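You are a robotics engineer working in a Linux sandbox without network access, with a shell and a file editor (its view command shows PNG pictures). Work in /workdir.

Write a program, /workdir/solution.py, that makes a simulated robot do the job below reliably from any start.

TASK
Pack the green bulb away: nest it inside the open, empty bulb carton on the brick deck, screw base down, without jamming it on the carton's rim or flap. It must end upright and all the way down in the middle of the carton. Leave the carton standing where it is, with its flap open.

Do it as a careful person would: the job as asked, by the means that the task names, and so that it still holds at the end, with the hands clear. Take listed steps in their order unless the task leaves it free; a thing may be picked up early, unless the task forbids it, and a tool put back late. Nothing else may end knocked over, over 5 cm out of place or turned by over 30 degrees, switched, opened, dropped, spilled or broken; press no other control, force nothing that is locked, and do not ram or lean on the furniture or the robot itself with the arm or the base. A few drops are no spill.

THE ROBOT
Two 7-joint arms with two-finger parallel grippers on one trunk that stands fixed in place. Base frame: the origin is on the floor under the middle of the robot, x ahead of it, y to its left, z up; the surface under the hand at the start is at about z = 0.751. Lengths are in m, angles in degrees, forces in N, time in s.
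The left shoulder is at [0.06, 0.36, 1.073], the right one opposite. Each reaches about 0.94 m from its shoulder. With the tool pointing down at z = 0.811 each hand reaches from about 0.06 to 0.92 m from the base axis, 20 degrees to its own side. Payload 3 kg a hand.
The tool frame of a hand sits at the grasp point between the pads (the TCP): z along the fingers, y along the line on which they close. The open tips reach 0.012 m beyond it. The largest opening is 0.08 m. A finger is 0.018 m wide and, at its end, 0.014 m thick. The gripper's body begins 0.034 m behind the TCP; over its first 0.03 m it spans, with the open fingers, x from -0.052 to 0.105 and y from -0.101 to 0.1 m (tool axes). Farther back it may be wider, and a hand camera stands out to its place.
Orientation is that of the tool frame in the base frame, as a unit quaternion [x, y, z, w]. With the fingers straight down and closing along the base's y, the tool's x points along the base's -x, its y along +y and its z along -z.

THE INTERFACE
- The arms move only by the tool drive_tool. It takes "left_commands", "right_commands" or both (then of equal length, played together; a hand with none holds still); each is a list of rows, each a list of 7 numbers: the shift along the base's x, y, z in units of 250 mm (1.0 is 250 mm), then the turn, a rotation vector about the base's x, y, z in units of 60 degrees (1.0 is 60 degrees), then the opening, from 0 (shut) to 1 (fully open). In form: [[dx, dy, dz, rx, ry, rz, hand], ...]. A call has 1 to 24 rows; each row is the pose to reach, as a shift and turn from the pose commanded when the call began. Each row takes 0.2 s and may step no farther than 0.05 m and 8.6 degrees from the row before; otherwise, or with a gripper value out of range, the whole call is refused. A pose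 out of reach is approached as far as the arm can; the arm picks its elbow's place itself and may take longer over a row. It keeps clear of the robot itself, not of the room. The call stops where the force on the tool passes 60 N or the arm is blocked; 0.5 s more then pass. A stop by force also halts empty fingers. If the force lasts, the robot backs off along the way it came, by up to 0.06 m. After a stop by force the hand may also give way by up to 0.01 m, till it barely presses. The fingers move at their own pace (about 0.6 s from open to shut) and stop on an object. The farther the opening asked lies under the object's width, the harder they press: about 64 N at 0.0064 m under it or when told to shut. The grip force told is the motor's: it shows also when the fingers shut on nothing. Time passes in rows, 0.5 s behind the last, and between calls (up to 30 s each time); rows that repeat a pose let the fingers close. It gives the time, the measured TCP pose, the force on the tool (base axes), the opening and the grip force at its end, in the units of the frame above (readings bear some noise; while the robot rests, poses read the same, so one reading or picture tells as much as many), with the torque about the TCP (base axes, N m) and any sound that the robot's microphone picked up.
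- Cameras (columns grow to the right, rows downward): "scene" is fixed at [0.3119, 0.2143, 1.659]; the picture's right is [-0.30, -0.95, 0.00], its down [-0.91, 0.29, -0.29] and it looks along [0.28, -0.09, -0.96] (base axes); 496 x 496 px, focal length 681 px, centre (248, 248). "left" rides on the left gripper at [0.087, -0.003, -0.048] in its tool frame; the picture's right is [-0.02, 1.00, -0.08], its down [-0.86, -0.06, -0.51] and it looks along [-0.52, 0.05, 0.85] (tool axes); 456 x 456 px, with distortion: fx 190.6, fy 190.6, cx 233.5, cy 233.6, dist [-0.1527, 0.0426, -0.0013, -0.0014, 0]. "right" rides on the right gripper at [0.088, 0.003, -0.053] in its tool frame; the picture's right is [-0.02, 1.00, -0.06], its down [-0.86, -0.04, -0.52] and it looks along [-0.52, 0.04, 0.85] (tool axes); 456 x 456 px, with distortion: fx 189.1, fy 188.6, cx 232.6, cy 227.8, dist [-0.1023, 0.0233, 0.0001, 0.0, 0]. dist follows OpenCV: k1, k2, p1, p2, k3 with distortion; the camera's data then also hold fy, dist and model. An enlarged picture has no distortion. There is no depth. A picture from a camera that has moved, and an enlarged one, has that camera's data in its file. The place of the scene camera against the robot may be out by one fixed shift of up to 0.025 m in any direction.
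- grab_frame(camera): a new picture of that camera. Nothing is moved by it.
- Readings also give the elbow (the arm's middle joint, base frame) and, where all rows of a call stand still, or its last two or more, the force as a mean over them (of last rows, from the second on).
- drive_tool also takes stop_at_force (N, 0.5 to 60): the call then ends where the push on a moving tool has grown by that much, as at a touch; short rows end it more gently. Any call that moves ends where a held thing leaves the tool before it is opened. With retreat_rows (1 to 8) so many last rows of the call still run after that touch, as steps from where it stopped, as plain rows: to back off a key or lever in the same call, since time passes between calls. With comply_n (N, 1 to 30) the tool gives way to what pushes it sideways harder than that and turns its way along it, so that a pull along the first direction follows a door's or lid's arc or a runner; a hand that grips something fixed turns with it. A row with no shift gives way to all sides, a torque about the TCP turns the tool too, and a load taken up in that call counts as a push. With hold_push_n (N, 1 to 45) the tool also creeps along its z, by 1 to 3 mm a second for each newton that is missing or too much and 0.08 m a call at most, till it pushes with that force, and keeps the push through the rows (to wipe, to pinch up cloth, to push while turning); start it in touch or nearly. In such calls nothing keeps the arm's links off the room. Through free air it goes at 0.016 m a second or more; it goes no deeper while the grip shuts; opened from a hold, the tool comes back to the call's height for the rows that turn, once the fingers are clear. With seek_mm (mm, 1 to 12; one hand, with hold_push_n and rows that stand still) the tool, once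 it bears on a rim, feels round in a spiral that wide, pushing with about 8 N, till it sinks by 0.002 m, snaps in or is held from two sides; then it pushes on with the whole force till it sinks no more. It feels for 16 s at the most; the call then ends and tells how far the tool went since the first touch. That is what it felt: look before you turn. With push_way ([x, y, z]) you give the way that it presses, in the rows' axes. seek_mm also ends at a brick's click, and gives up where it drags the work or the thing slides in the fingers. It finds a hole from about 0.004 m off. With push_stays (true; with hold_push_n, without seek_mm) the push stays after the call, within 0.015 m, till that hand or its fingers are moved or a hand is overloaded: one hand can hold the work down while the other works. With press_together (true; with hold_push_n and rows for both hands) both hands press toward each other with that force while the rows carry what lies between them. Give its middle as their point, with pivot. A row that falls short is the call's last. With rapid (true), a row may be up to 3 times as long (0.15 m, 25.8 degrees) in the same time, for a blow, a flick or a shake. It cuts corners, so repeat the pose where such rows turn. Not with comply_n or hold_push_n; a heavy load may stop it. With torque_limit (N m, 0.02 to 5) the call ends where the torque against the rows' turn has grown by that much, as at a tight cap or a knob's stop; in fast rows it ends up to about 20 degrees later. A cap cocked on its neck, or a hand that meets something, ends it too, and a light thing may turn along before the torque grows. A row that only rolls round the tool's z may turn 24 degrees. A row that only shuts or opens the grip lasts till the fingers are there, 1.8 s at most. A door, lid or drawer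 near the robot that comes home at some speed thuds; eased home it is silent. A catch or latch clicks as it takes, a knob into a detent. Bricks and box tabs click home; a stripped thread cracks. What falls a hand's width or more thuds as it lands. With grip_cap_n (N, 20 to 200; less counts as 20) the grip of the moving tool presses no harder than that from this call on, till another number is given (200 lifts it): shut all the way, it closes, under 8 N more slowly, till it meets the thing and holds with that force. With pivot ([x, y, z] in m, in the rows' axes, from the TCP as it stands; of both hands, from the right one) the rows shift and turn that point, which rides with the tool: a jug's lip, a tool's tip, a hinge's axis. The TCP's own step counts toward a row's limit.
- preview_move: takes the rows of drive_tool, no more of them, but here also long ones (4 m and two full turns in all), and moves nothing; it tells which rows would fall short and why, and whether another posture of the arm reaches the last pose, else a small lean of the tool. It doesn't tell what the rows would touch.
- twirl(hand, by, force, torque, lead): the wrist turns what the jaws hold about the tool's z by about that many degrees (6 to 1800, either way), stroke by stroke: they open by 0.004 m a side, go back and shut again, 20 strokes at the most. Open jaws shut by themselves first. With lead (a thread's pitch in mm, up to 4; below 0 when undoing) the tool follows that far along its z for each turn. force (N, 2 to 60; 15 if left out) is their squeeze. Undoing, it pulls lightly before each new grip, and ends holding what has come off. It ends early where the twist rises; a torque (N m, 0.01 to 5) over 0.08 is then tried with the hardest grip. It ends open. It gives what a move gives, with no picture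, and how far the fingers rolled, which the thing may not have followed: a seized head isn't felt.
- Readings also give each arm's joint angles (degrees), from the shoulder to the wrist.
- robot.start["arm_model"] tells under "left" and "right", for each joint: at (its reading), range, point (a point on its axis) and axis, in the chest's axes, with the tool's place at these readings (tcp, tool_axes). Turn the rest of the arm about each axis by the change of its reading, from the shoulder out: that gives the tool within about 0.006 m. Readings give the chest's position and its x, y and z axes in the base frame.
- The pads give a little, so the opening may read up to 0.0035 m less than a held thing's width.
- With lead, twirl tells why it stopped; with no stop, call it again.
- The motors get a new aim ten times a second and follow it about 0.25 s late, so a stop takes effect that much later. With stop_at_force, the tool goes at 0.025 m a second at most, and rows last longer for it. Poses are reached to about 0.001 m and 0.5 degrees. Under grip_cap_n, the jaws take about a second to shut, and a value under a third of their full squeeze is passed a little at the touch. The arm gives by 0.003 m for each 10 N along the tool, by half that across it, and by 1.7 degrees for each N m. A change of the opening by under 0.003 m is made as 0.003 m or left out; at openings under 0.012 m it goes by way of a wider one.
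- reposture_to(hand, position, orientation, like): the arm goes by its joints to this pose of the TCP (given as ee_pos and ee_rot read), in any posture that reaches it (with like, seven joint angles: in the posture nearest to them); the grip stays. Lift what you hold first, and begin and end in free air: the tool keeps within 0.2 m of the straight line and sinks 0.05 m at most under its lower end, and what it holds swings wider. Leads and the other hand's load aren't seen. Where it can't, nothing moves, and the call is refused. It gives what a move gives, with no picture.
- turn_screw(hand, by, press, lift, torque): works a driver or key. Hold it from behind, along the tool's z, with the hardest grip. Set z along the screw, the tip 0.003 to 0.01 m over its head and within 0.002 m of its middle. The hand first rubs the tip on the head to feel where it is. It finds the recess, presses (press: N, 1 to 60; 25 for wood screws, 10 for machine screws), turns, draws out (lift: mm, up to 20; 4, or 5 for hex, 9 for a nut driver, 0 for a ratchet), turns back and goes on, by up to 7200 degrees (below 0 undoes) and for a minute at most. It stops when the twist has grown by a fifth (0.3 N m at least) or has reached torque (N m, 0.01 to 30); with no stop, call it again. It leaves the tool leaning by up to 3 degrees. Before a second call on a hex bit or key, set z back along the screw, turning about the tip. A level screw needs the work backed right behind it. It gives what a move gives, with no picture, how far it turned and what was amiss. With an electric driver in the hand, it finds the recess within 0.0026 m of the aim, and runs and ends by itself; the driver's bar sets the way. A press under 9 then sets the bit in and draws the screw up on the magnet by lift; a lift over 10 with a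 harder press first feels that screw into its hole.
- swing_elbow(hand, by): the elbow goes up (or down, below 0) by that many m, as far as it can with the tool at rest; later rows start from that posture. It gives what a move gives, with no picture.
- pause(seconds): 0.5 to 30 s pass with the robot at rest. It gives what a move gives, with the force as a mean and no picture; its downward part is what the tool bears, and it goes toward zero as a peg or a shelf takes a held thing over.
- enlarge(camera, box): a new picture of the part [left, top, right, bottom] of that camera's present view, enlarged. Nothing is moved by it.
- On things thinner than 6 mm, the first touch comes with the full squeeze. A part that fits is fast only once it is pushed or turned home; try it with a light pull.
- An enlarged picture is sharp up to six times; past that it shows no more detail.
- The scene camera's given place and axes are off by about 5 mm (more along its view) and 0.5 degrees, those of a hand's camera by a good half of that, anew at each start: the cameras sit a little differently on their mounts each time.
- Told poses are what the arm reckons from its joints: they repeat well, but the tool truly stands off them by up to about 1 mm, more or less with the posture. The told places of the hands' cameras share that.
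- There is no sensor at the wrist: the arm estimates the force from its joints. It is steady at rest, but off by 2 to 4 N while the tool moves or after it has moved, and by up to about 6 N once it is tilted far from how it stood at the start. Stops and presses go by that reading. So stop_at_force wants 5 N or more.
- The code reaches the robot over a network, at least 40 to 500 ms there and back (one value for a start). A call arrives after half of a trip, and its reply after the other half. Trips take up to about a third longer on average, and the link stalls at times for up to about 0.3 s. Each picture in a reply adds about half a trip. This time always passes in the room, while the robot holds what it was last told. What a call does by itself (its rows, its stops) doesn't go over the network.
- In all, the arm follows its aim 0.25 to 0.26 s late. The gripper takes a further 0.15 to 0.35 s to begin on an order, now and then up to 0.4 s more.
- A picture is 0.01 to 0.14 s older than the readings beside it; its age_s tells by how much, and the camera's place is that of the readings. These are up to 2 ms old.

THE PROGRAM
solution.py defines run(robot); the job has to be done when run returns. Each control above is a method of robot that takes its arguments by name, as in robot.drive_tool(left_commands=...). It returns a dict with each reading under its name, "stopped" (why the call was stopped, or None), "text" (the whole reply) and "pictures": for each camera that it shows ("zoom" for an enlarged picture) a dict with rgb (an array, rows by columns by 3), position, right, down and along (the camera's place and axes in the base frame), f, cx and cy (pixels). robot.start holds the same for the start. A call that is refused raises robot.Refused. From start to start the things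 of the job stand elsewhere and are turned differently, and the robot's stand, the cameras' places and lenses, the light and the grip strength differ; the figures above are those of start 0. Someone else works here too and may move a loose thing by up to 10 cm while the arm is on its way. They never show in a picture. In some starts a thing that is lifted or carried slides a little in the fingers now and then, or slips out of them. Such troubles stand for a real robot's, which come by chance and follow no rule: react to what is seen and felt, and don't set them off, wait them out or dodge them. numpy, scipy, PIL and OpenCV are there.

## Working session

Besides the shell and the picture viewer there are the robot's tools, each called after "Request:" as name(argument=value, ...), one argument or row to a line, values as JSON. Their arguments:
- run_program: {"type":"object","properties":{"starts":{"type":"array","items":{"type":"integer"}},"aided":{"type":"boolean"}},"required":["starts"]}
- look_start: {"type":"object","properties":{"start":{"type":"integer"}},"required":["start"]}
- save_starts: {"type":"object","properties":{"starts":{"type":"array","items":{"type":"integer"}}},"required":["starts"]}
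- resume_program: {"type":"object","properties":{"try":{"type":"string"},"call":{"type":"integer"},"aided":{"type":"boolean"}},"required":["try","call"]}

Start 0 reads:
t: 0.0
left_ee_pos: [0.3664, 0.3782, 1.094]
left_ee_rot: [-0.002, 1.0, -0.001, 0.001]
left_contact_force: [0.0, 0.0, 0.0]
left_ft_torque: [0.0, 0.0, 0.0]
left_gripper_width: 0.0801
left_finger_force: 0.0
left_joint angles: [-1.9, -46.2, -1.3, 155.7, -0.9, 70.4, -2.4]
left_elbow: [-0.1107, 0.3559, 1.3508]
right_ee_pos: [0.4849, -0.0118, 1.1836]
right_ee_rot: [0.0, 1.0, 0.0, 0.0]
right_contact_force: [0.0, 0.0, 0.0]
right_ft_torque: [0.0, 0.0, 0.0]
right_gripper_width: 0.0801
right_finger_force: 0.1
right_joint angles: [34.3, -2.5, 5.0, 104.9, 0.2, 77.6, 39.2]
right_elbow: [0.1129, -0.316, 1.3921]
chest position: [-0.0001, -0.0001, 1.0729]
chest axes: [[1.0, 0.0, 0.0], [0.0, 1.0, 0.0], [0.0, 0.0, 1.0]]
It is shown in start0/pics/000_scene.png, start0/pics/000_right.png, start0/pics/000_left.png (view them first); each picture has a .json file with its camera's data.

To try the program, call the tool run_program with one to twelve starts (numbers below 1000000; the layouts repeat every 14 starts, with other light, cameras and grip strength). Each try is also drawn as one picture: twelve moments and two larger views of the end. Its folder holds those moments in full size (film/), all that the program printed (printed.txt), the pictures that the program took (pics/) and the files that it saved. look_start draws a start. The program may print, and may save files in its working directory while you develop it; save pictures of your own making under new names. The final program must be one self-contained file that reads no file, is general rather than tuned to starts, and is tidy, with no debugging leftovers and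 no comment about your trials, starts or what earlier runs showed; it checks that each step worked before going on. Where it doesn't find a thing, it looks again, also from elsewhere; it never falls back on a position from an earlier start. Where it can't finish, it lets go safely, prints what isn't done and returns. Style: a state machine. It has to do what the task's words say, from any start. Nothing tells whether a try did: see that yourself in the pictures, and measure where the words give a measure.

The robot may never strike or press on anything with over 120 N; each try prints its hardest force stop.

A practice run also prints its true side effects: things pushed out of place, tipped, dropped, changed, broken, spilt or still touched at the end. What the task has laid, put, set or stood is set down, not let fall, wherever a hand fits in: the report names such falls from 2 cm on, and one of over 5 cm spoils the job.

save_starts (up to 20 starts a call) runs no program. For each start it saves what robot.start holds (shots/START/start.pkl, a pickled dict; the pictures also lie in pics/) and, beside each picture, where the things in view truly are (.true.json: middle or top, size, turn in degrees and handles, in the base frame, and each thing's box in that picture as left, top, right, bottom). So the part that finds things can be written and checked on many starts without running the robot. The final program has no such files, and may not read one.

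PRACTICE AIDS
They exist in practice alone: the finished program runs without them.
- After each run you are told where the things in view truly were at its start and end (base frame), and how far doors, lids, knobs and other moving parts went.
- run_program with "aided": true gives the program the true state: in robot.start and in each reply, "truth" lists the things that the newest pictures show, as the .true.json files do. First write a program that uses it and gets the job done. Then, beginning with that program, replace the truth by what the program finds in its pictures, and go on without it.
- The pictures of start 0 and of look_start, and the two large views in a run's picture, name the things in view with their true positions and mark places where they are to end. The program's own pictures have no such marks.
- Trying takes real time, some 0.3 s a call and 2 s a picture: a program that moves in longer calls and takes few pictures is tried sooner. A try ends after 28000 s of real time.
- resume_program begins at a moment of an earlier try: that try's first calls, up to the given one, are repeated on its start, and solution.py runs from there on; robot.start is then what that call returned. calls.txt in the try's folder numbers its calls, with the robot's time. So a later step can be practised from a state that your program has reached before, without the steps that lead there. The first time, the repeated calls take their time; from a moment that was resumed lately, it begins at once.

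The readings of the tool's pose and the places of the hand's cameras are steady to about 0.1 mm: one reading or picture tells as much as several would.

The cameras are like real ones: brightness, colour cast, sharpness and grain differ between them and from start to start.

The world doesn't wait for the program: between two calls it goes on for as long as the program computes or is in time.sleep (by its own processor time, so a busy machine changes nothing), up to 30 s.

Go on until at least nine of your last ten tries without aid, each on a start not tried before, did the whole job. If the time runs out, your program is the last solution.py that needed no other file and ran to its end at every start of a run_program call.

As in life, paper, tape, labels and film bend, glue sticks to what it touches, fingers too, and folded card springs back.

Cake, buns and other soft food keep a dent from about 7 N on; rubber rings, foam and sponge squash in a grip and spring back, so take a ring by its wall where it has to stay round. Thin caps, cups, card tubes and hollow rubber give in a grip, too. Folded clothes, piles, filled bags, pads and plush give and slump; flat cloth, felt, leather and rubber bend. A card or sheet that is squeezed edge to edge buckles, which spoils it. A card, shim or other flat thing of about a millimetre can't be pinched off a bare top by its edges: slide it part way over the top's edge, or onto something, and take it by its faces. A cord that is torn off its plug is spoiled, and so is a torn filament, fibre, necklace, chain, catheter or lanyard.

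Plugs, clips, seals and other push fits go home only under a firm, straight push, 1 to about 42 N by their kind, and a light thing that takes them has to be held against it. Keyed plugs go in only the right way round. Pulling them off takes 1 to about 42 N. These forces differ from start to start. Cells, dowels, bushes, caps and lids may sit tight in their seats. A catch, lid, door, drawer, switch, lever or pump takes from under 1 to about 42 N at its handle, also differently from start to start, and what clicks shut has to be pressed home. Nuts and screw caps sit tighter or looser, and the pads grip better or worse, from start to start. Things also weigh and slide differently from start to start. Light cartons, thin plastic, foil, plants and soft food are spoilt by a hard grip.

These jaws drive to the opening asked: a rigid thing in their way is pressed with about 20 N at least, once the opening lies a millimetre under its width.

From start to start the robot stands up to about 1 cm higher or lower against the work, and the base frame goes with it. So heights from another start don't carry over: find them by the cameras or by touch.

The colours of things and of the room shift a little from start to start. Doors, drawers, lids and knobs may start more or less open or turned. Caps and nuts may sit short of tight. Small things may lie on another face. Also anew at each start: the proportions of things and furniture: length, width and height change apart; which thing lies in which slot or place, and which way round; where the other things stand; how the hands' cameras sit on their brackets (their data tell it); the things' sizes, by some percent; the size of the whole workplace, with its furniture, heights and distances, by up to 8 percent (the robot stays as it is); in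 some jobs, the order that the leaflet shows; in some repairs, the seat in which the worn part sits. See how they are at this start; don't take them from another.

```bash
cd /workdir; ls -laR . | head -50; cat start0/pics/*.json; nproc; python3 -c "import cv2,scipy,numpy;print(cv2.__version__,scipy.__version__,numpy.__version__)"
```

```text
.:
total 16
drwxr-xr-x  4 agent agent 4096 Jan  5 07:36 .
drwxr-xr-x 22 root  root  4096 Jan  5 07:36 ..
drwxr-xr-x  2 agent agent 4096 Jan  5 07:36 pics
drwxr-xr-x  3 agent agent 4096 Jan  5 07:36 start0

./pics:
total 8
drwxr-xr-x 2 agent agent 4096 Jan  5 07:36 .
drwxr-xr-x 4 agent agent 4096 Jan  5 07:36 ..

./start0:
total 12
drwxr-xr-x 3 agent agent 4096 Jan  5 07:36 .
drwxr-xr-x 4 agent agent 4096 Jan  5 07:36 ..
drwxr-xr-x 2 agent agent 4096 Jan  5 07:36 pics

./start0/pics:
total 1020
drwxr-xr-x 2 agent agent   4096 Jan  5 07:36 .
drwxr-xr-x 3 agent agent   4096 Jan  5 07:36 ..
-rw-r--r-- 1 agent agent    276 Jan  1  1970 000_left.json
-rw-r--r-- 1 agent agent 316438 Jan  1  1970 000_left.png
-rw-r--r-- 1 agent agent    273 Jan  1  1970 000_right.json
-rw-r--r-- 1 agent agent 298776 Jan  1  1970 000_right.png
-rw-r--r-- 1 agent agent    195 Jan  1  1970 000_scene.json
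-rw-r--r-- 1 agent agent 401627 Jan  1  1970 000_scene.png
{"position": [0.2796, 0.3747, 1.1423], "right": [0.0192, 0.997, 0.0751], "down": [0.8542, -0.0554, 0.517], "along": [0.5196, 0.0541, -0.8527], "f": 190.6, "cx": 233.5, "cy": 233.6, "fy": 190.6, "dist": [-0.1527, 0.0426, -0.0013, -0.0014, 0], "model": "radial", "age_s": 0.076}{"position": [0.3952, -0.0086, 1.2359], "right": [0.0158, 0.998, 0.0613], "down": [0.8553, -0.0452, 0.5161], "along": [0.5178, 0.0444, -0.8543], "f": 189.1, "cx": 232.6, "cy": 227.8, "fy": 188.6, "dist": [-0.1023, 0.0233, 0.0001, 0.0, 0], "model": "radial", "age_s": 0.091}{"position": [0.3119, 0.2143, 1.659], "right": [-0.2987, -0.9544, 0.0], "down": [-0.913, 0.2857, -0.2913], "along": [0.278, -0.087, -0.9566], "f": 681.4, "cx": 248.0, "cy": 248.0, "age_s": 0.098}2
4.12.0 1.16.1 2.3.5
```

View /workdir/start0/pics/000_scene.png

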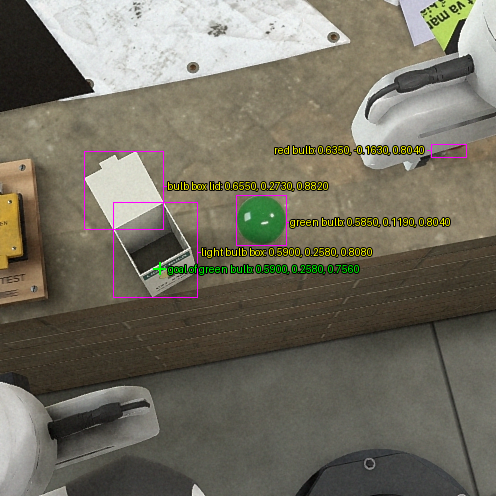

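View /workdir/start0/pics/000_right.png

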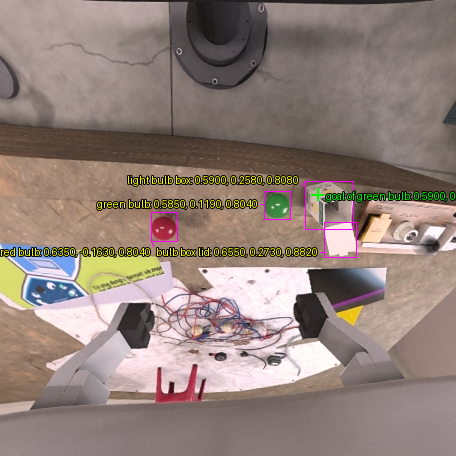

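View /workdir/start0/pics/000_left.png

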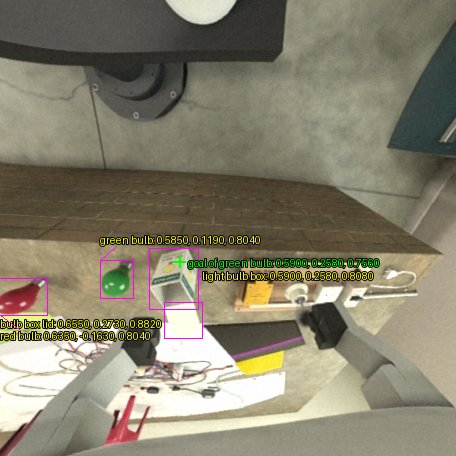

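Request:
save_starts(
  starts=[0,1,2,3,4,5,6,7,8,9,10,11,12,13,14,15,16,17,18,19],
)

```text
shots/0: start.pkl, pics/000_scene.true.json, pics/000_right.true.json, pics/000_left.true.json
shots/1: start.pkl, pics/000_scene.true.json, pics/000_right.true.json, pics/000_left.true.json
shots/2: start.pkl, pics/000_scene.true.json, pics/000_right.true.json, pics/000_left.true.json
shots/3: start.pkl, pics/000_scene.true.json, pics/000_right.true.json, pics/000_left.true.json
shots/4: start.pkl, pics/000_scene.true.json, pics/000_right.true.json, pics/000_left.true.json
shots/5: start.pkl, pics/000_scene.true.json, pics/000_right.true.json, pics/000_left.true.json
shots/6: start.pkl, pics/000_scene.true.json, pics/000_right.true.json, pics/000_left.true.json
shots/7: start.pkl, pics/000_scene.true.json, pics/000_right.true.json, pics/000_left.true.json
shots/8: start.pkl, pics/000_scene.true.json, pics/000_right.true.json, pics/000_left.true.json
shots/9: start.pkl, pics/000_scene.true.json, pics/000_right.true.json, pics/000_left.true.json
shots/10: start.pkl, pics/000_scene.true.json, pics/000_right.true.json, pics/000_left.true.json
shots/11: start.pkl, pics/000_scene.true.json, pics/000_right.true.json, pics/000_left.true.json
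shots/12: start.pkl, pics/000_scene.true.json, pics/000_right.true.json, pics/000_left.true.json
shots/13: start.pkl, pics/000_scene.true.json, pics/000_right.true.json, pics/000_left.true.json
shots/14: start.pkl, pics/000_scene.true.json, pics/000_right.true.json, pics/000_left.true.json
shots/15: start.pkl, pics/000_scene.true.json, pics/000_right.true.json, pics/000_left.true.json
shots/16: start.pkl, pics/000_scene.true.json, pics/000_right.true.json, pics/000_left.true.json
shots/17: start.pkl, pics/000_scene.true.json, pics/000_right.true.json, pics/000_left.true.json
shots/18: start.pkl, pics/000_scene.true.json, pics/000_right.true.json, pics/000_left.true.json
shots/19: start.pkl, pics/000_scene.true.json, pics/000_right.true.json, pics/000_left.true.json
```

```bash
cd /workdir; ls shots/0 shots/0/pics; cat shots/0/pics/000_scene.true.json; echo; python3 -c "
import pickle,json
s=pickle.load(open('shots/0/start.pkl','rb'))
for k,v in s.items():
    if k!='pictures': print(k,repr(v))
for k,v in s['pictures'].items(): print(k,{a:(b if a!='rgb' else b.shape) for a,b in v.items()})
for i in range(20):
    d={}
    for c in ['scene','left','right']:
        t=json.load(open(f'shots/{i}/pics/000_{c}.true.json'))
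        print(i,c,t) if i==1 else 0
"
```

```text
shots/0:
pics
start.pkl

shots/0/pics:
000_left.json
000_left.png
000_left.true.json
000_right.json
000_right.png
000_right.true.json
000_scene.json
000_scene.png
000_scene.true.json
{"time_s": 0.0, "things": [{"name": "green bulb", "centre": [0.585, 0.119, 0.804], "size": [0.064, 0.064, 0.105], "yaw": 22.0, "tilt": 0, "foot_top_z": [0.751, 0.856], "box": [236, 195, 286, 245]}, {"name": "light bulb box", "centre": [0.59, 0.258, 0.808], "size": [0.07, 0.07, 0.113], "yaw": -77.0, "tilt": 0, "foot_top_z": [0.751, 0.864], "box": [113, 202, 197, 297]}, {"name": "bulb box lid", "centre": [0.655, 0.273, 0.882], "handles": [[0.686, 0.28, 0.901]], "moves": "turns", "axis": [-0.23, 0.97, 0.0], "pivot": [0.624, 0.266, 0.864], "now": 150.0, "shut_open": [0.0, 150.0], "box": [84, 151, 163, 229]}, {"name": "red bulb", "centre": [0.635, -0.163, 0.804], "size": [0.064, 0.064, 0.105], "yaw": -97.0, "tilt": 0, "foot_top_z": [0.751, 0.856], "box": [431, 144, 466, 157]}]}
stopped None
text 't: 0.0\nleft_ee_pos: [0.3664, 0.3782, 1.094]\nleft_ee_rot: [-0.002, 1.0, -0.001, 0.001]\nleft_contact_force: [0.0, 0.0, 0.0]\nleft_ft_torque: [0.0, 0.0, 0.0]\nleft_gripper_width: 0.0801\nleft_finger_force: 0.0\nleft_joint angles: [-1.9, -46.2, -1.3, 155.7, -0.9, 70.4, -2.4]\nleft_elbow: [-0.1107, 0.3559, 1.3508]\nright_ee_pos: [0.4849, -0.0118, 1.1836]\nright_ee_rot: [0.0, 1.0, 0.0, 0.0]\nright_contact_force: [0.0, 0.0, 0.0]\nright_ft_torque: [0.0, 0.0, 0.0]\nright_gripper_width: 0.0801\nright_finger_force: 0.1\nright_joint angles: [34.3, -2.5, 5.0, 104.9, 0.2, 77.6, 39.2]\nright_elbow: [0.1129, -0.316, 1.3921]\nchest position: [-0.0001, -0.0001, 1.0729]\nchest axes: [[1.0, 0.0, 0.0], [0.0, 1.0, 0.0], [0.0, 0.0, 1.0]]'
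t 0.0
left_ee_pos [0.3664, 0.3782, 1.094]
left_ee_rot [-0.002, 1.0, -0.001, 0.001]
left_contact_force [0.0, 0.0, 0.0]
left_ft_torque [0.0, 0.0, 0.0]
left_gripper_width 0.0801
left_finger_force 0.0
left_joint angles [-1.9, -46.2, -1.3, 155.7, -0.9, 70.4, -2.4]
left_elbow [-0.1107, 0.3559, 1.3508]
right_ee_pos [0.4849, -0.0118, 1.1836]
right_ee_rot [0.0, 1.0, 0.0, 0.0]
right_contact_force [0.0, 0.0, 0.0]
right_ft_torque [0.0, 0.0, 0.0]
right_gripper_width 0.0801
right_finger_force 0.1
right_joint angles [34.3, -2.5, 5.0, 104.9, 0.2, 77.6, 39.2]
right_elbow [0.1129, -0.316, 1.3921]
chest position [-0.0001, -0.0001, 1.0729]
chest axes [[1.0, 0.0, 0.0], [0.0, 1.0, 0.0], [0.0, 0.0, 1.0]]
arm_model {'left': {'at': [-1.94, -46.18, -1.31, 155.67, -0.85, 70.44, -2.41], 'range': [[-164.0, 164.0], [-99.0, 99.0], [-164.0, 164.0], [6.0, 174.0], [-164.0, 164.0], [-33.0, 179.0], [-209.0, 119.0]], 'point': [[0.06, 0.36, 0.0], [0.06, 0.36, 0.0], [-0.1679, 0.3523, 0.2188], [-0.1109, 0.3561, 0.2783], [0.2782, 0.3746, 0.2279], [0.2782, 0.3746, 0.2279], [0.3663, 0.3783, 0.121]], 'axis': [[0.0, 0.0, -1.0], [-0.0339, 0.9994, 0.0], [0.7211, 0.0245, -0.6924], [-0.0497, 0.9986, -0.0165], [-0.9417, -0.0414, 0.3338], [-0.0447, 0.999, -0.0025], [-0.0012, 0.0024, 1.0]], 'slides': [False, False, False, False, False, False, False], 'tcp': [0.3664, 0.3781, 0.021], 'tool_axes': [[-1.0, -0.0027, -0.0012], [-0.0027, 1.0, -0.0024], [0.0012, -0.0024, -1.0]]}, 'right': {'at': [34.27, -2.49, 4.96, 104.86, 0.23, 77.61, 39.18], 'range': [[-164.0, 164.0], [-99.0, 99.0], [-164.0, 164.0], [6.0, 174.0], [-164.0, 164.0], [-33.0, 179.0], [-209.0, 119.0]], 'point': [[0.06, -0.36, 0.0], [0.06, -0.36, 0.0], [0.0487, -0.3677, 0.3157], [0.1125, -0.3156, 0.3193], [0.4168, -0.0672, 0.3175], [0.4168, -0.0672, 0.3175], [0.485,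 -0.0116, 0.2105]], 'axis': [[0.0, 0.0, 1.0], [-0.5632, 0.8264, 0.0], [-0.0359, -0.0244, 0.9991], [-0.6324, 0.7746, -0.0038], [0.7571, 0.6171, -0.2145], [-0.6317, 0.7752, 0.0002], [-0.0002, 0.0002, -1.0]], 'slides': [False, False, False, False, False, False, False], 'tcp': [0.4849, -0.0116, 0.1105], 'tool_axes': [[-1.0, 0.0001, 0.0002], [0.0001, 1.0, 0.0002], [-0.0002, 0.0002, -1.0]]}}
scene {'position': array([0.3119, 0.2143, 1.659 ]), 'right': array([-0.2987, -0.9544,  0.    ]), 'down': array([-0.913 ,  0.2857, -0.2913]), 'along': array([ 0.278 , -0.087 , -0.9566]), 'f': 681.4, 'cx': 248.0, 'cy': 248.0, 'age_s': 0.098, 'rgb': (496, 496, 3)}
right {'position': array([ 0.3952, -0.0086,  1.2359]), 'right': array([0.0158, 0.998 , 0.0613]), 'down': array([ 0.8553, -0.0452,  0.5161]), 'along': array([ 0.5178,  0.0444, -0.8543]), 'f': 189.1, 'cx': 232.6, 'cy': 227.8, 'fy': 188.6, 'dist': array([-1.023e-01,  2.330e-02,  1.000e-04,  0.000e+00,  0.000e+00]), 'model': 'radial', 'age_s': 0.091, 'rgb': (456, 456, 3)}
left {'position': array([0.2796, 0.3747, 1.1423]), 'right': array([0.0192, 0.997 , 0.0751]), 'down': array([ 0.8542, -0.0554,  0.517 ]), 'along': array([ 0.5196,  0.0541, -0.8527]), 'f': 190.6, 'cx': 233.5, 'cy': 233.6, 'fy': 190.6, 'dist': array([-0.1527,  0.0426, -0.0013, -0.0014,  0.    ]), 'model': 'radial', 'age_s': 0.076, 'rgb': (456, 456, 3)}
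1 scene {'time_s': 0.0, 'things': [{'name': 'green bulb', 'centre': [0.743, -0.281, 0.827], 'size': [0.063, 0.063, 0.107], 'yaw': -46.0, 'tilt': 0, 'foot_top_z': [0.773, 0.88], 'box': [286, 387, 327, 437]}, {'name': 'light bulb box', 'centre': [0.643, 0.127, 0.831], 'size': [0.07, 0.07, 0.115], 'yaw': 169.0, 'tilt': 0, 'foot_top_z': [0.773, 0.888], 'box': [291, 193, 342, 267]}, {'name': 'bulb box lid', 'centre': [0.63, 0.062, 0.906], 'handles': [[0.624, 0.03, 0.925]], 'moves': 'turns', 'axis': [0.98, -0.19, 0.0], 'pivot': [0.636, 0.093, 0.888], 'now': 150.0, 'shut_open': [0.0, 150.0], 'box': [280, 214, 326, 233]}, {'name': 'red bulb', 'centre': [0.717, -0.383, 0.827], 'size': [0.063, 0.063, 0.107], 'yaw': -85.0, 'tilt': 0, 'foot_top_z': [0.773, 0.88], 'box': [249, 437, 292, 488]}]}
1 left {'time_s': 0.0, 'things': [{'name': 'green bulb', 'centre': [0.743, -0.281, 0.827], 'size': [0.063, 0.063, 0.107], 'yaw': -46.0, 'tilt': 0, 'foot_top_z': [0.773, 0.88], 'box': [-33, 176, -3, 213]}, {'name': 'light bulb box', 'centre': [0.643, 0.127, 0.831], 'size': [0.07, 0.07, 0.115], 'yaw': 169.0, 'tilt': 0, 'foot_top_z': [0.773, 0.888], 'box': [130, 120, 190, 192]}, {'name': 'bulb box lid', 'centre': [0.63, 0.062, 0.906], 'handles': [[0.624, 0.03, 0.925]], 'moves': 'turns', 'axis': [0.98, -0.19, 0.0], 'pivot': [0.636, 0.093, 0.888], 'now': 150.0, 'shut_open': [0.0, 150.0], 'box': [72, 133, 132, 183]}, {'name': 'red bulb', 'centre': [0.717, -0.383, 0.827], 'size': [0.063, 0.063, 0.107], 'yaw': -85.0, 'tilt': 0, 'foot_top_z': [0.773, 0.88]}]}
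1 right {'time_s': 0.0, 'things': [{'name': 'green bulb', 'centre': [0.743, -0.281, 0.827], 'size': [0.063, 0.063, 0.107], 'yaw': -46.0, 'tilt': 0, 'foot_top_z': [0.773, 0.88], 'box': [209, 250, 234, 282]}, {'name': 'light bulb box', 'centre': [0.643, 0.127, 0.831], 'size': [0.07, 0.07, 0.115], 'yaw': 169.0, 'tilt': 0, 'foot_top_z': [0.773, 0.888], 'box': [352, 219, 417, 273]}, {'name': 'bulb box lid', 'centre': [0.63, 0.062, 0.906], 'handles': [[0.624, 0.03, 0.925]], 'moves': 'turns', 'axis': [0.98, -0.19, 0.0], 'pivot': [0.636, 0.093, 0.888], 'now': 150.0, 'shut_open': [0.0, 150.0], 'box': [363, 243, 394, 272]}, {'name': 'red bulb', 'centre': [0.717, -0.383, 0.827], 'size': [0.063, 0.063, 0.107], 'yaw': -85.0, 'tilt': 0, 'foot_top_z': [0.773, 0.88], 'box': [170, 240, 195, 272]}]}
```

```bash
cd /workdir; mkdir -p dev; python3 -c "
import pickle,numpy as np,cv2
for name,rng in (('a',range(0,9)),('b',range(9,18))):
    ims=[]
    for i in rng:
        s=pickle.load(open(f'shots/{i}/start.pkl','rb'))
        im=s['pictures']['scene']['rgb'][:,:,::-1].copy()
        im=cv2.resize(im,(496,496))
        cv2.putText(im,str(i),(10,30),0,1,(0,255,255),2)
        ims.append(im)
    cv2.imwrite(f'dev/m_{name}.png',np.vstack([np.hstack(ims[j:j+3]) for j in (0,3,6)]))
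"
```

```text
(no output)
```

View /workdir/dev/m_a.png

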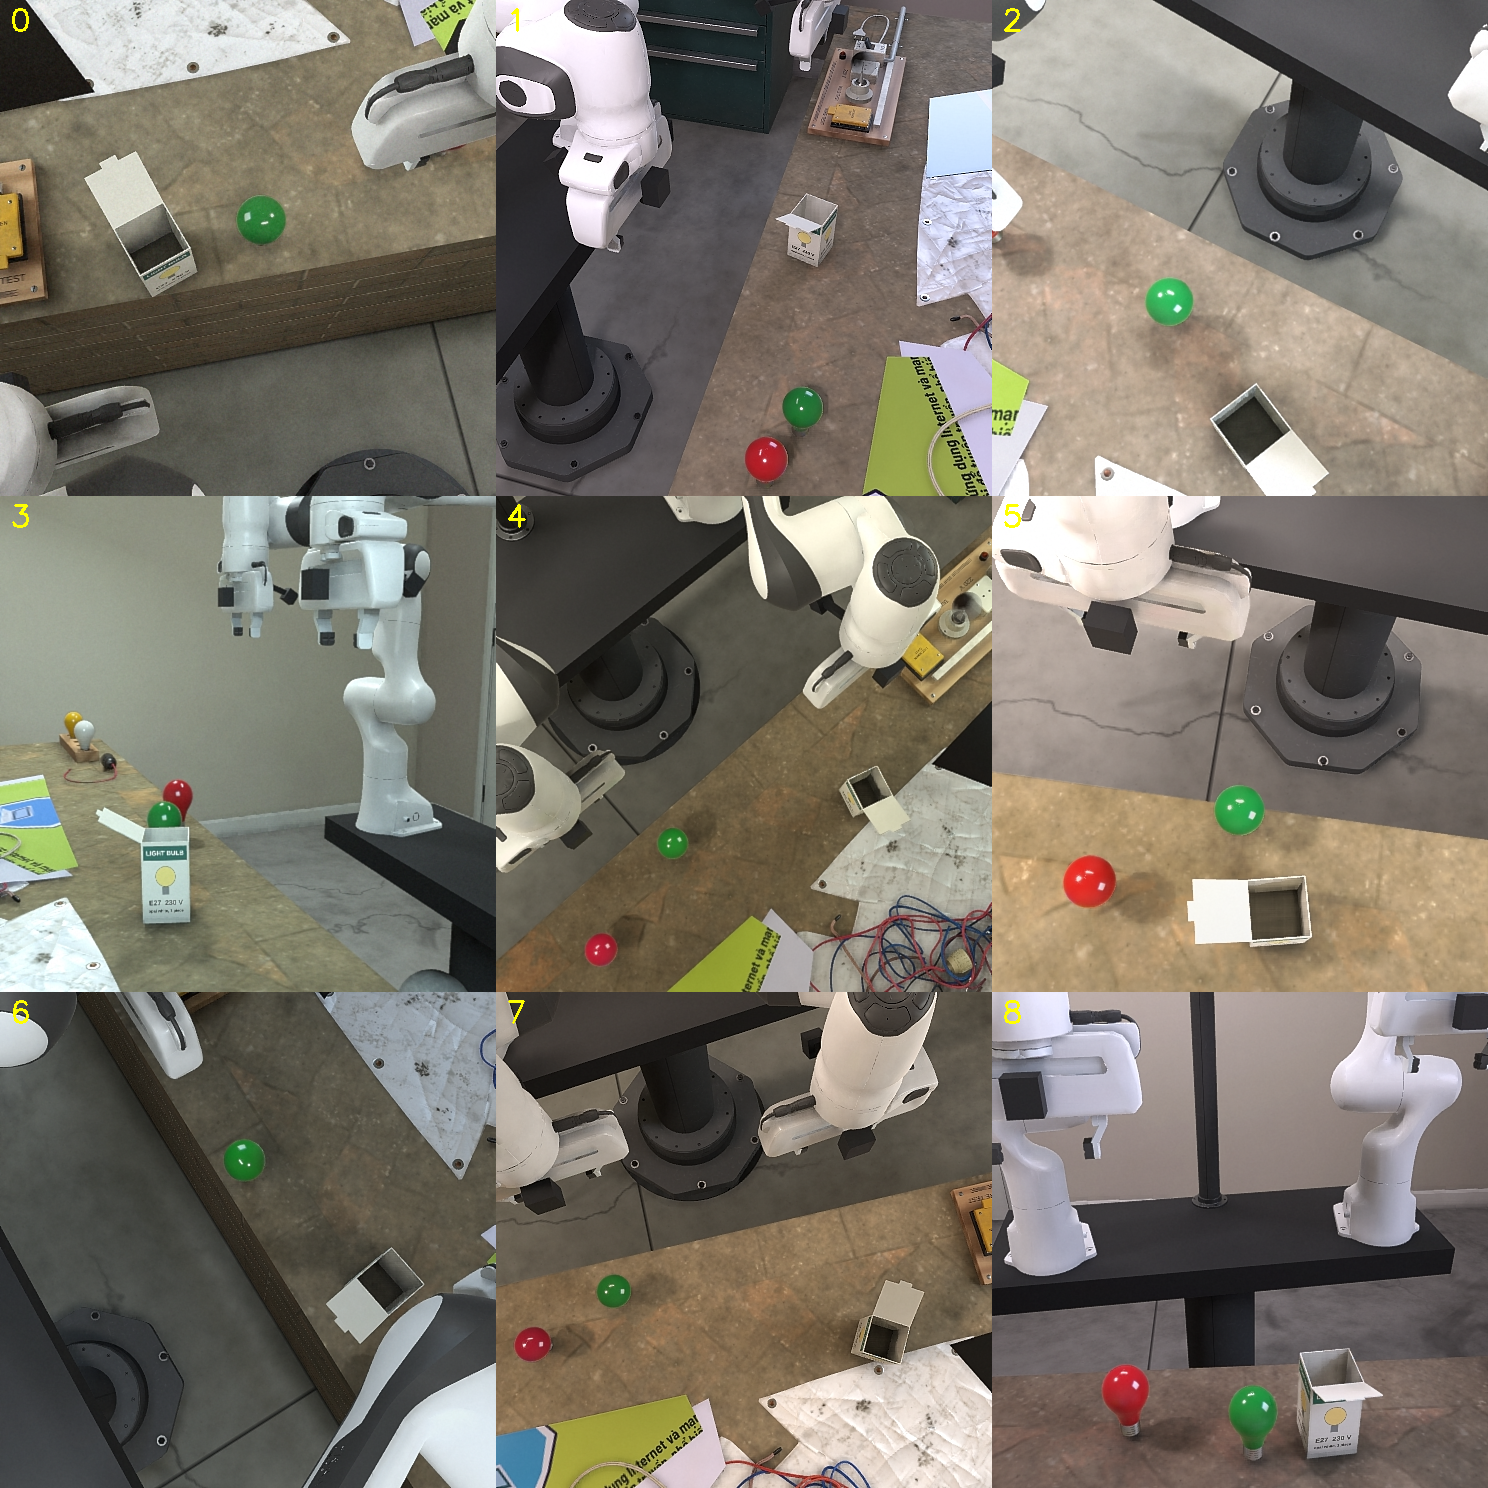

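View /workdir/dev/m_b.png

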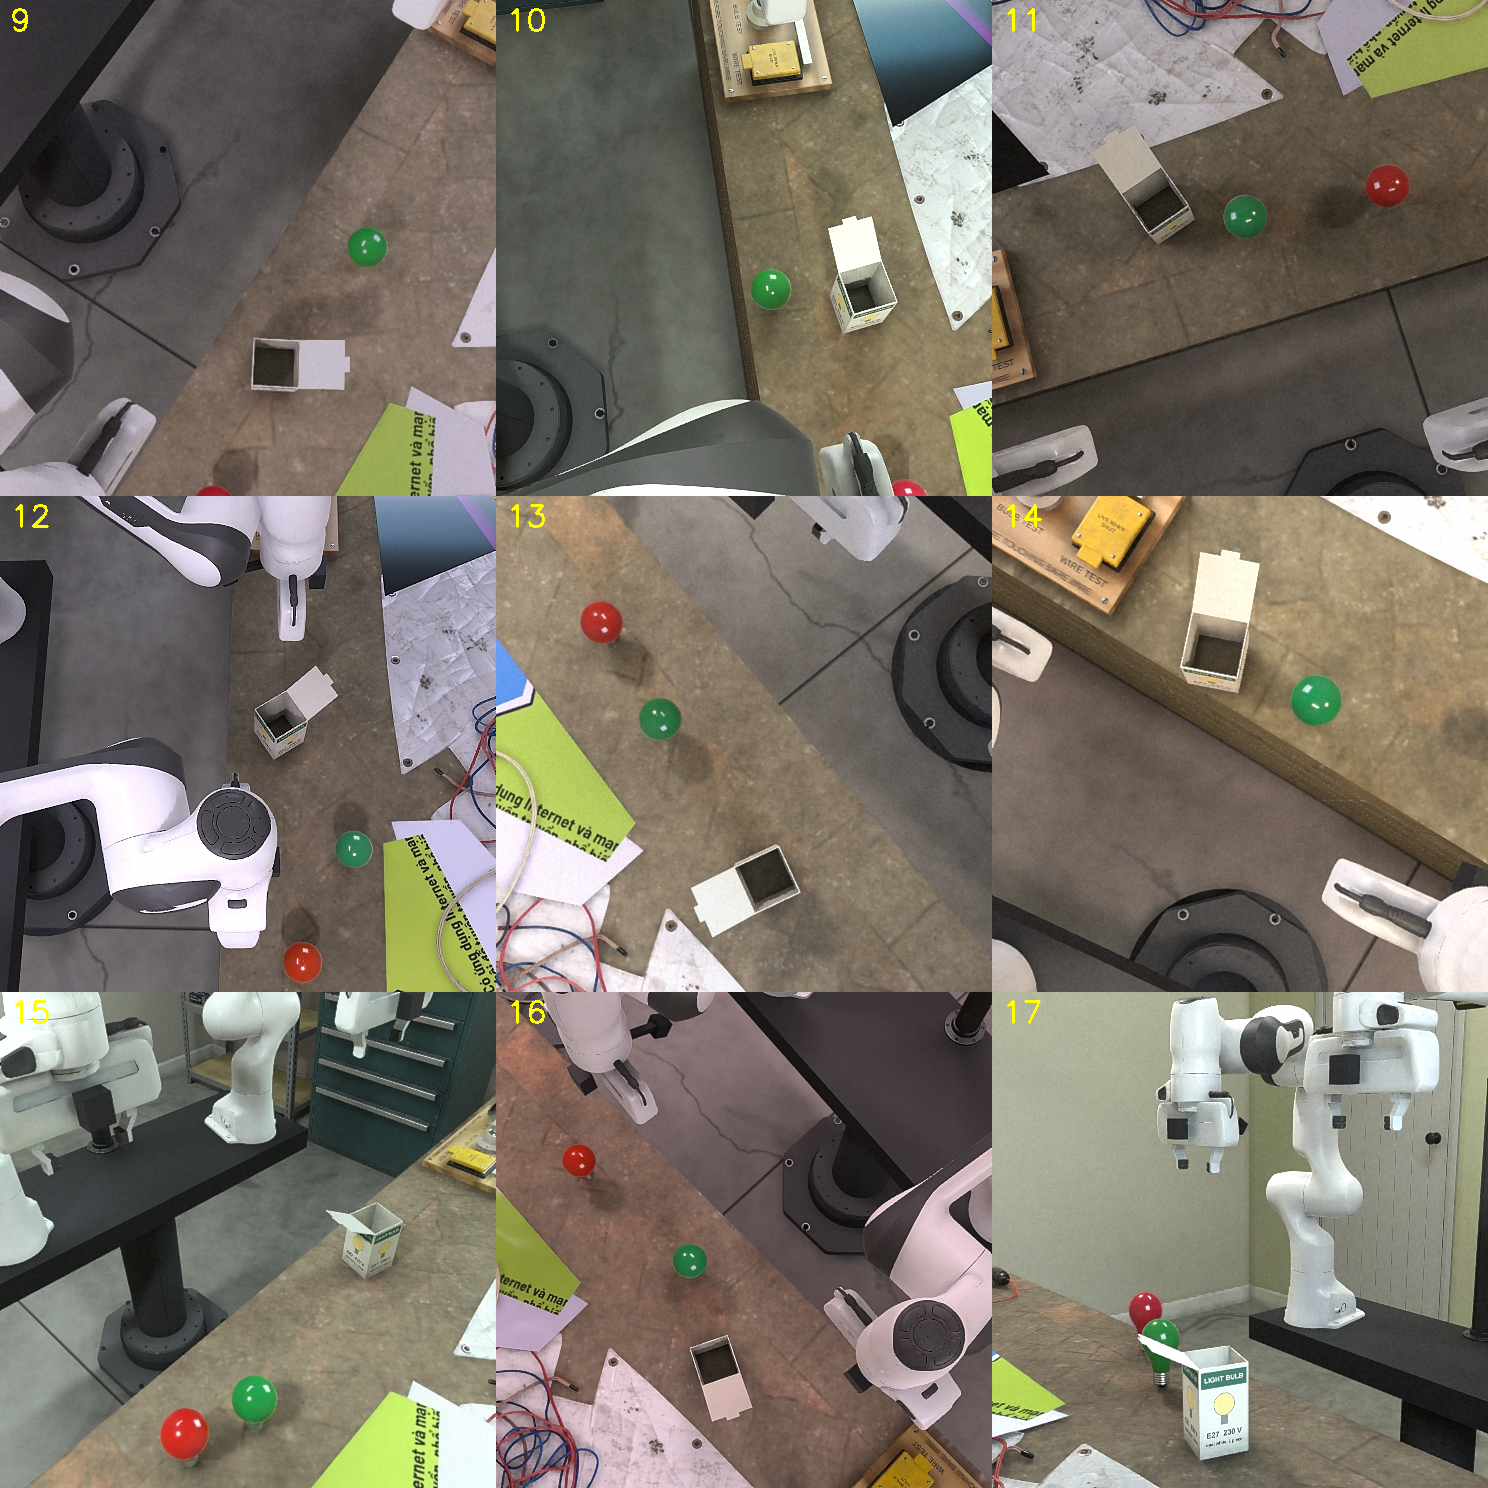

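```bash
cd /workdir; cat > dev/common.py <<'E'
import pickle,json,numpy as np,cv2
def load(i): return pickle.load(open(f'/workdir/shots/{i}/start.pkl','rb'))
def truth(i):
    d={}
    for c in ['scene','left','right']:
        for t in json.load(open(f'/workdir/shots/{i}/pics/000_{c}.true.json'))['things']: d[t['name']]=t
    return d
E
cd dev; python3 -c "
from common import *
for i in range(20):
    d=truth(i); s=load(i)
    g=d['green bulb'];b=d['light bulb box'];l=d['bulb box lid'];r=d['red bulb']
    v=np.array(l['pivot'])-b['centre']
    print(i,'G',g['centre'][:2],g['size'][1:],g['foot_top_z'][0],'B',b['centre'][:2],b['size'],'flap %4.0f'%np.degrees(np.arctan2(v[1],v[0])),l['now'],'R',r['centre'][:2],len(d))
for i in range(20):
    s=load(i); print(i,s['left_ee_pos'],s['left_ee_rot'],s['right_ee_pos'],s['right_ee_rot'],s['chest position'][2],[(p['rgb'].shape[0],p['f']) for p in s['pictures'].values()])
from scipy.spatial.transform import Rotation as R
for i in range(20):
    s=load(i)
    o=[]
    for h in ('left','right'):
        M=R.from_quat(s[h+'_ee_rot']).as_matrix();p=s['pictures'][h]
        o+=[(M.T@(p['position']-s[h+'_ee_pos'])).round(3),(M.T@p['along']).round(2),(M.T@p['right']).round(2)]
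    print(i,*o)
ims=[]
for i in range(1,7):
    s=load(i)
    for h in ('left','right'):
        im=cv2.resize(s['pictures'][h]['rgb'][:,:,::-1].copy(),(400,400));cv2.putText(im,f'{i}{h}',(10,30),0,1,(0,255,255),2);ims.append(im)
cv2.imwrite('m_c.png',np.vstack([np.hstack(ims[j:j+4]) for j in (0,4,8)]))
"
```

```text
0 G [0.585, 0.119] [0.064, 0.105] 0.751 B [0.59, 0.258] [0.07, 0.07, 0.113] flap   13 150.0 R [0.635, -0.163] 4
1 G [0.743, -0.281] [0.063, 0.107] 0.773 B [0.643, 0.127] [0.07, 0.07, 0.115] flap -102 150.0 R [0.717, -0.383] 4
2 G [0.628, 0.079] [0.062, 0.106] 0.769 B [0.7, 0.253] [0.068, 0.068, 0.114] flap   69 150.0 R [0.677, -0.206] 4
3 G [0.719, -0.047] [0.063, 0.116] 0.836 B [0.767, 0.165] [0.069, 0.069, 0.125] flap  -17 150.0 R [0.652, -0.204] 5
4 G [0.58, -0.178] [0.055, 0.101] 0.72 B [0.741, 0.151] [0.06, 0.06, 0.108] flap  -15 150.0 R [0.639, -0.39] 5
5 G [0.571, -0.112] [0.063, 0.103] 0.746 B [0.682, -0.039] [0.069, 0.069, 0.111] flap  -73 150.0 R [0.699, -0.269] 4
6 G [0.557, 0.126] [0.061, 0.104] 0.759 B [0.632, -0.136] [0.067, 0.067, 0.112] flap -172 150.0 R [0.549, -0.301] 5
7 G [0.563, -0.247] [0.056, 0.091] 0.647 B [0.787, 0.139] [0.061, 0.061, 0.098] flap  142 150.0 R [0.601, -0.397] 5
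8 G [0.685, -0.034] [0.057, 0.108] 0.784 B [0.668, 0.064] [0.063, 0.063, 0.116] flap   -2 150.0 R [0.623, -0.184] 4
9 G [0.662, 0.017] [0.055, 0.094] 0.683 B [0.638, -0.188] [0.06, 0.06, 0.101] flap   27 150.0 R [0.665, -0.382] 4
10 G [0.612, -0.02] [0.055, 0.103] 0.75 B [0.733, -0.054] [0.061, 0.061, 0.111] flap   94 150.0 R [0.715, -0.323] 6
11 G [0.678, 0.1] [0.058, 0.097] 0.708 B [0.728, 0.205] [0.063, 0.063, 0.105] flap   16 150.0 R [0.659, -0.093] 6
12 G [0.773, -0.175] [0.063, 0.105] 0.757 B [0.655, 0.064] [0.07, 0.07, 0.114] flap   31 150.0 R [0.675, -0.36] 4
13 G [0.666, -0.336] [0.055, 0.099] 0.707 B [0.714, -0.099] [0.06, 0.06, 0.106] flap  -21 150.0 R [0.629, -0.482] 4
14 G [0.585, 0.119] [0.064, 0.105] 0.751 B [0.59, 0.258] [0.07, 0.07, 0.113] flap   13 150.0 R [0.635, -0.163] 6
15 G [0.743, -0.281] [0.063, 0.107] 0.773 B [0.643, 0.127] [0.07, 0.07, 0.115] flap -102 150.0 R [0.717, -0.383] 4
16 G [0.628, 0.079] [0.062, 0.106] 0.769 B [0.7, 0.253] [0.068, 0.068, 0.114] flap   69 150.0 R [0.677, -0.206] 6
17 G [0.719, -0.047] [0.063, 0.116] 0.836 B [0.767, 0.165] [0.069, 0.069, 0.125] flap  -17 150.0 R [0.652, -0.204] 4
18 G [0.58, -0.178] [0.055, 0.101] 0.72 B [0.741, 0.151] [0.06, 0.06, 0.108] flap  -15 150.0 R [0.639, -0.39] 6
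19 G [0.571, -0.112] [0.063, 0.103] 0.746 B [0.682, -0.039] [0.069, 0.069, 0.111] flap  -74 150.0 R [0.699, -0.269] 4
0 [0.3664, 0.3782, 1.094] [-0.002, 1.0, -0.001, 0.001] [0.4849, -0.0118, 1.1836] [0.0, 1.0, 0.0, 0.0] 1.0729 [(496, 681.4), (456, 189.1), (456, 190.6)]
1 [0.5915, 0.2245, 1.172] [0.0, 1.0, 0.0, 0.0] [0.4907, -0.2882, 1.1823] [0.0, 1.0, 0.0, 0.0] 1.073 [(496, 681.4), (456, 197.9), (456, 231.8)]
2 [0.4063, 0.3526, 1.1738] [0.001, 1.0, 0.0, 0.001] [0.6902, -0.1046, 1.1109] [0.0, 1.0, 0.0, 0.0] 1.073 [(496, 681.4), (456, 190.5), (456, 180.9)]
3 [0.5813, 0.3607, 1.2561] [0.0, 1.0, 0.0, 0.0] [0.525, -0.142, 1.2554] [0.0, 1.0, 0.0, 0.001] 1.0729 [(496, 681.4), (456, 219.3), (456, 209.5)]
4 [0.6048, 0.1871, 1.1151] [-0.001, 1.0, 0.0, 0.0] [0.4936, -0.2609, 1.0829] [0.0, 1.0, 0.0, 0.0] 1.073 [(496, 681.4), (456, 199.0), (456, 206.5)]
5 [0.6424, 0.2034, 1.1722] [0.0, 1.0, 0.0, 0.0] [0.4965, -0.2223, 1.1173] [0.0, 1.0, 0.0, 0.0] 1.073 [(496, 681.4), (456, 204.7), (456, 182.2)]
6 [0.5029, 0.2274, 1.1415] [0.0, 1.0, 0.0, 0.0] [0.6219, -0.2634, 1.1112] [0.0, 1.0, -0.001, 0.001] 1.073 [(496, 617.3), (456, 221.9), (456, 176.2)]
7 [0.5131, 0.1253, 0.9584] [-0.002, 1.0, 0.0, -0.001] [0.4671, -0.225, 0.9899] [0.0, 1.0, 0.0, 0.0] 1.073 [(496, 544.1), (456, 177.2), (456, 208.4)]
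8 [0.4899, 0.2436, 1.2156] [0.001, 1.0, 0.001, -0.001] [0.6238, -0.2327, 1.1797] [0.0, 1.0, 0.0, 0.0] 1.0731 [(496, 605.4), (456, 187.5), (456, 231.3)]
9 [0.5854, 0.1859, 1.0997] [0.0, 1.0, 0.0, 0.001] [0.561, -0.4077, 1.015] [0.0, 1.0, 0.0, 0.0] 1.073 [(496, 681.4), (456, 194.6), (456, 209.8)]
10 [0.6417, 0.205, 1.1807] [0.0, 1.0, 0.0, 0.0] [0.6018, -0.3523, 1.1424] [0.0, 1.0, 0.002, 0.002] 1.0729 [(496, 681.4), (456, 298.3), (456, 205.1)]
11 [0.4831, 0.3979, 1.0382] [0.0, 1.0, 0.0, 0.001] [0.4056, -0.0643, 1.0672] [0.0, 1.0, 0.0, 0.0] 1.0732 [(496, 681.4), (456, 168.4), (456, 198.4)]
12 [0.6597, 0.1759, 1.0808] [-0.001, 1.0, 0.0, 0.0] [0.5758, -0.2516, 1.0948] [0.001, 1.0, 0.0, 0.0] 1.0729 [(496, 681.4), (456, 214.9), (456, 168.6)]
13 [0.4833, 0.0387, 1.032] [0.0, 1.0, 0.0, 0.0] [0.4664, -0.3274, 1.108] [0.0, 1.0, 0.0, 0.0] 1.0729 [(496, 681.4), (456, 280.6), (456, 199.3)]
14 [0.4691, 0.4408, 1.0828] [0.0, 1.0, 0.0, 0.0] [0.4092, -0.032, 1.1092] [0.0, 1.0, 0.0, 0.0] 1.0729 [(496, 681.4), (456, 202.5), (456, 201.0)]
15 [0.5652, 0.1576, 1.1865] [0.0, 1.0, 0.0, 0.0] [0.5143, -0.3345, 1.1723] [0.0, 1.0, 0.0, 0.0] 1.0731 [(496, 502.4), (456, 196.8), (456, 186.6)]
16 [0.5333, 0.4106, 1.0956] [-0.001, 1.0, 0.0, -0.001] [0.5768, -0.1478, 1.1141] [0.0, 1.0, 0.0, 0.001] 1.073 [(496, 681.4), (456, 180.6), (456, 187.4)]
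17 [0.5825, 0.2536, 1.2709] [0.001, 1.0, 0.001, 0.0] [0.5725, -0.1421, 1.1882] [0.0, 1.0, 0.0, -0.001] 1.073 [(496, 681.4), (456, 183.8), (456, 200.5)]
18 [0.5804, 0.2212, 1.0786] [0.0, 1.0, 0.0, 0.0] [0.4859, -0.247, 1.0887] [0.0, 1.0, -0.001, -0.001] 1.0729 [(496, 681.4), (456, 211.4), (456, 193.6)]
19 [0.6266, 0.2468, 1.1639] [0.0, 1.0, 0.0, 0.0] [0.4439, -0.2683, 1.1168] [-0.001, 1.0, 0.0, 0.001] 1.073 [(496, 681.4), (456, 170.5), (456, 184.4)]
0 [ 0.087 -0.003 -0.048] [-0.52  0.05  0.85] [-0.02  1.   -0.08] [ 0.09   0.003 -0.052] [-0.52  0.04  0.85] [-0.02  1.   -0.06]
1 [ 0.092 -0.004 -0.049] [-0.59  0.06  0.8 ] [ 0.08  1.   -0.01] [ 0.096  0.004 -0.053] [-0.49  0.    0.87] [0.07 1.   0.04]
2 [ 0.09   0.004 -0.048] [-0.53 -0.05  0.85] [-0.04  1.    0.03] [ 0.086 -0.001 -0.047] [-0.61  0.03  0.79] [ 0.03  1.   -0.02]
3 [ 0.086  0.    -0.048] [-0.51  0.03  0.86] [-0.03  1.   -0.05] [ 0.091  0.004 -0.049] [-0.5  -0.05  0.86] [0.03 1.   0.07]
4 [ 0.092 -0.002 -0.052] [-0.56  0.04  0.83] [ 0.04  1.   -0.03] [ 0.092  0.003 -0.052] [-0.56  0.03  0.82] [ 0.01  1.   -0.02]
5 [ 0.088 -0.001 -0.054] [-0.53 -0.05  0.85] [-0.05  1.    0.03] [ 0.088 -0.005 -0.052] [-0.5   0.05  0.87] [0.11 0.99 0.01]
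6 [ 0.089 -0.005 -0.05 ] [-0.56  0.02  0.83] [0.06 1.   0.01] [ 0.092 -0.003 -0.052] [-0.6  -0.01  0.8 ] [0.03 1.   0.04]
7 [ 0.093 -0.004 -0.052] [-0.51 -0.04  0.86] [0.03 1.   0.07] [ 0.087  0.004 -0.049] [-0.53 -0.06  0.84] [-0.11  0.99  0.  ]
8 [ 0.085 -0.003 -0.051] [-0.5   0.04  0.86] [ 0.02  1.   -0.04] [ 0.091 -0.002 -0.053] [-0.58  0.01  0.81] [-0.06  1.   -0.06]
9 [ 0.093 -0.003 -0.053] [-0.55  0.    0.83] [0.02 1.   0.01] [ 0.092 -0.004 -0.049] [-0.5  -0.    0.87] [-0.04  1.   -0.02]
10 [ 0.086 -0.    -0.049] [-0.54 -0.02  0.84] [0.02 1.   0.04] [ 0.093  0.001 -0.053] [-0.56  0.01  0.83] [0.05 1.   0.03]
11 [ 0.084  0.004 -0.05 ] [-0.52 -0.06  0.85] [-0.05  1.    0.03] [ 0.09   0.004 -0.052] [-0.55 -0.04  0.84] [-0.01  1.    0.04]
12 [ 0.087 -0.002 -0.05 ] [-0.58  0.03  0.82] [-0.05  1.   -0.07] [ 0.086 -0.003 -0.051] [-0.57 -0.03  0.82] [-0.05  1.    0.  ]
13 [ 0.094  0.005 -0.053] [-0.57 -0.07  0.82] [-0.05  1.    0.05] [ 0.094 -0.003 -0.05 ] [-0.6   0.03  0.8 ] [ 0.04  1.   -0.  ]
14 [ 0.086  0.002 -0.049] [-0.62 -0.03  0.78] [-0.    1.    0.04] [ 0.091 -0.    -0.053] [-0.63  0.02  0.78] [0.05 1.   0.01]
15 [ 0.083 -0.003 -0.048] [-0.56  0.05  0.83] [ 0.06  1.   -0.02] [ 0.088  0.001 -0.053] [-0.5  -0.06  0.86] [-0.07  1.    0.03]
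16 [ 0.085  0.001 -0.052] [-0.55 -0.02  0.83] [0.07 0.99 0.07] [ 0.092  0.003 -0.05 ] [-0.61 -0.06  0.79] [-0.    1.    0.07]
17 [ 0.088  0.001 -0.05 ] [-0.6  -0.07  0.8 ] [-0.01  1.    0.08] [ 0.093  0.003 -0.049] [-0.49  0.01  0.87] [-0.05  1.   -0.04]
18 [ 0.093  0.004 -0.051] [-0.51  0.05  0.86] [0.1  0.99 0.01] [ 0.091 -0.006 -0.05 ] [-0.58  0.02  0.82] [-0.02  1.   -0.03]
19 [ 0.085  0.002 -0.05 ] [-0.55  0.04  0.83] [-0.01  1.   -0.05] [ 0.094  0.001 -0.05 ] [-0.55 -0.06  0.84] [-0.01  1.    0.07]
```

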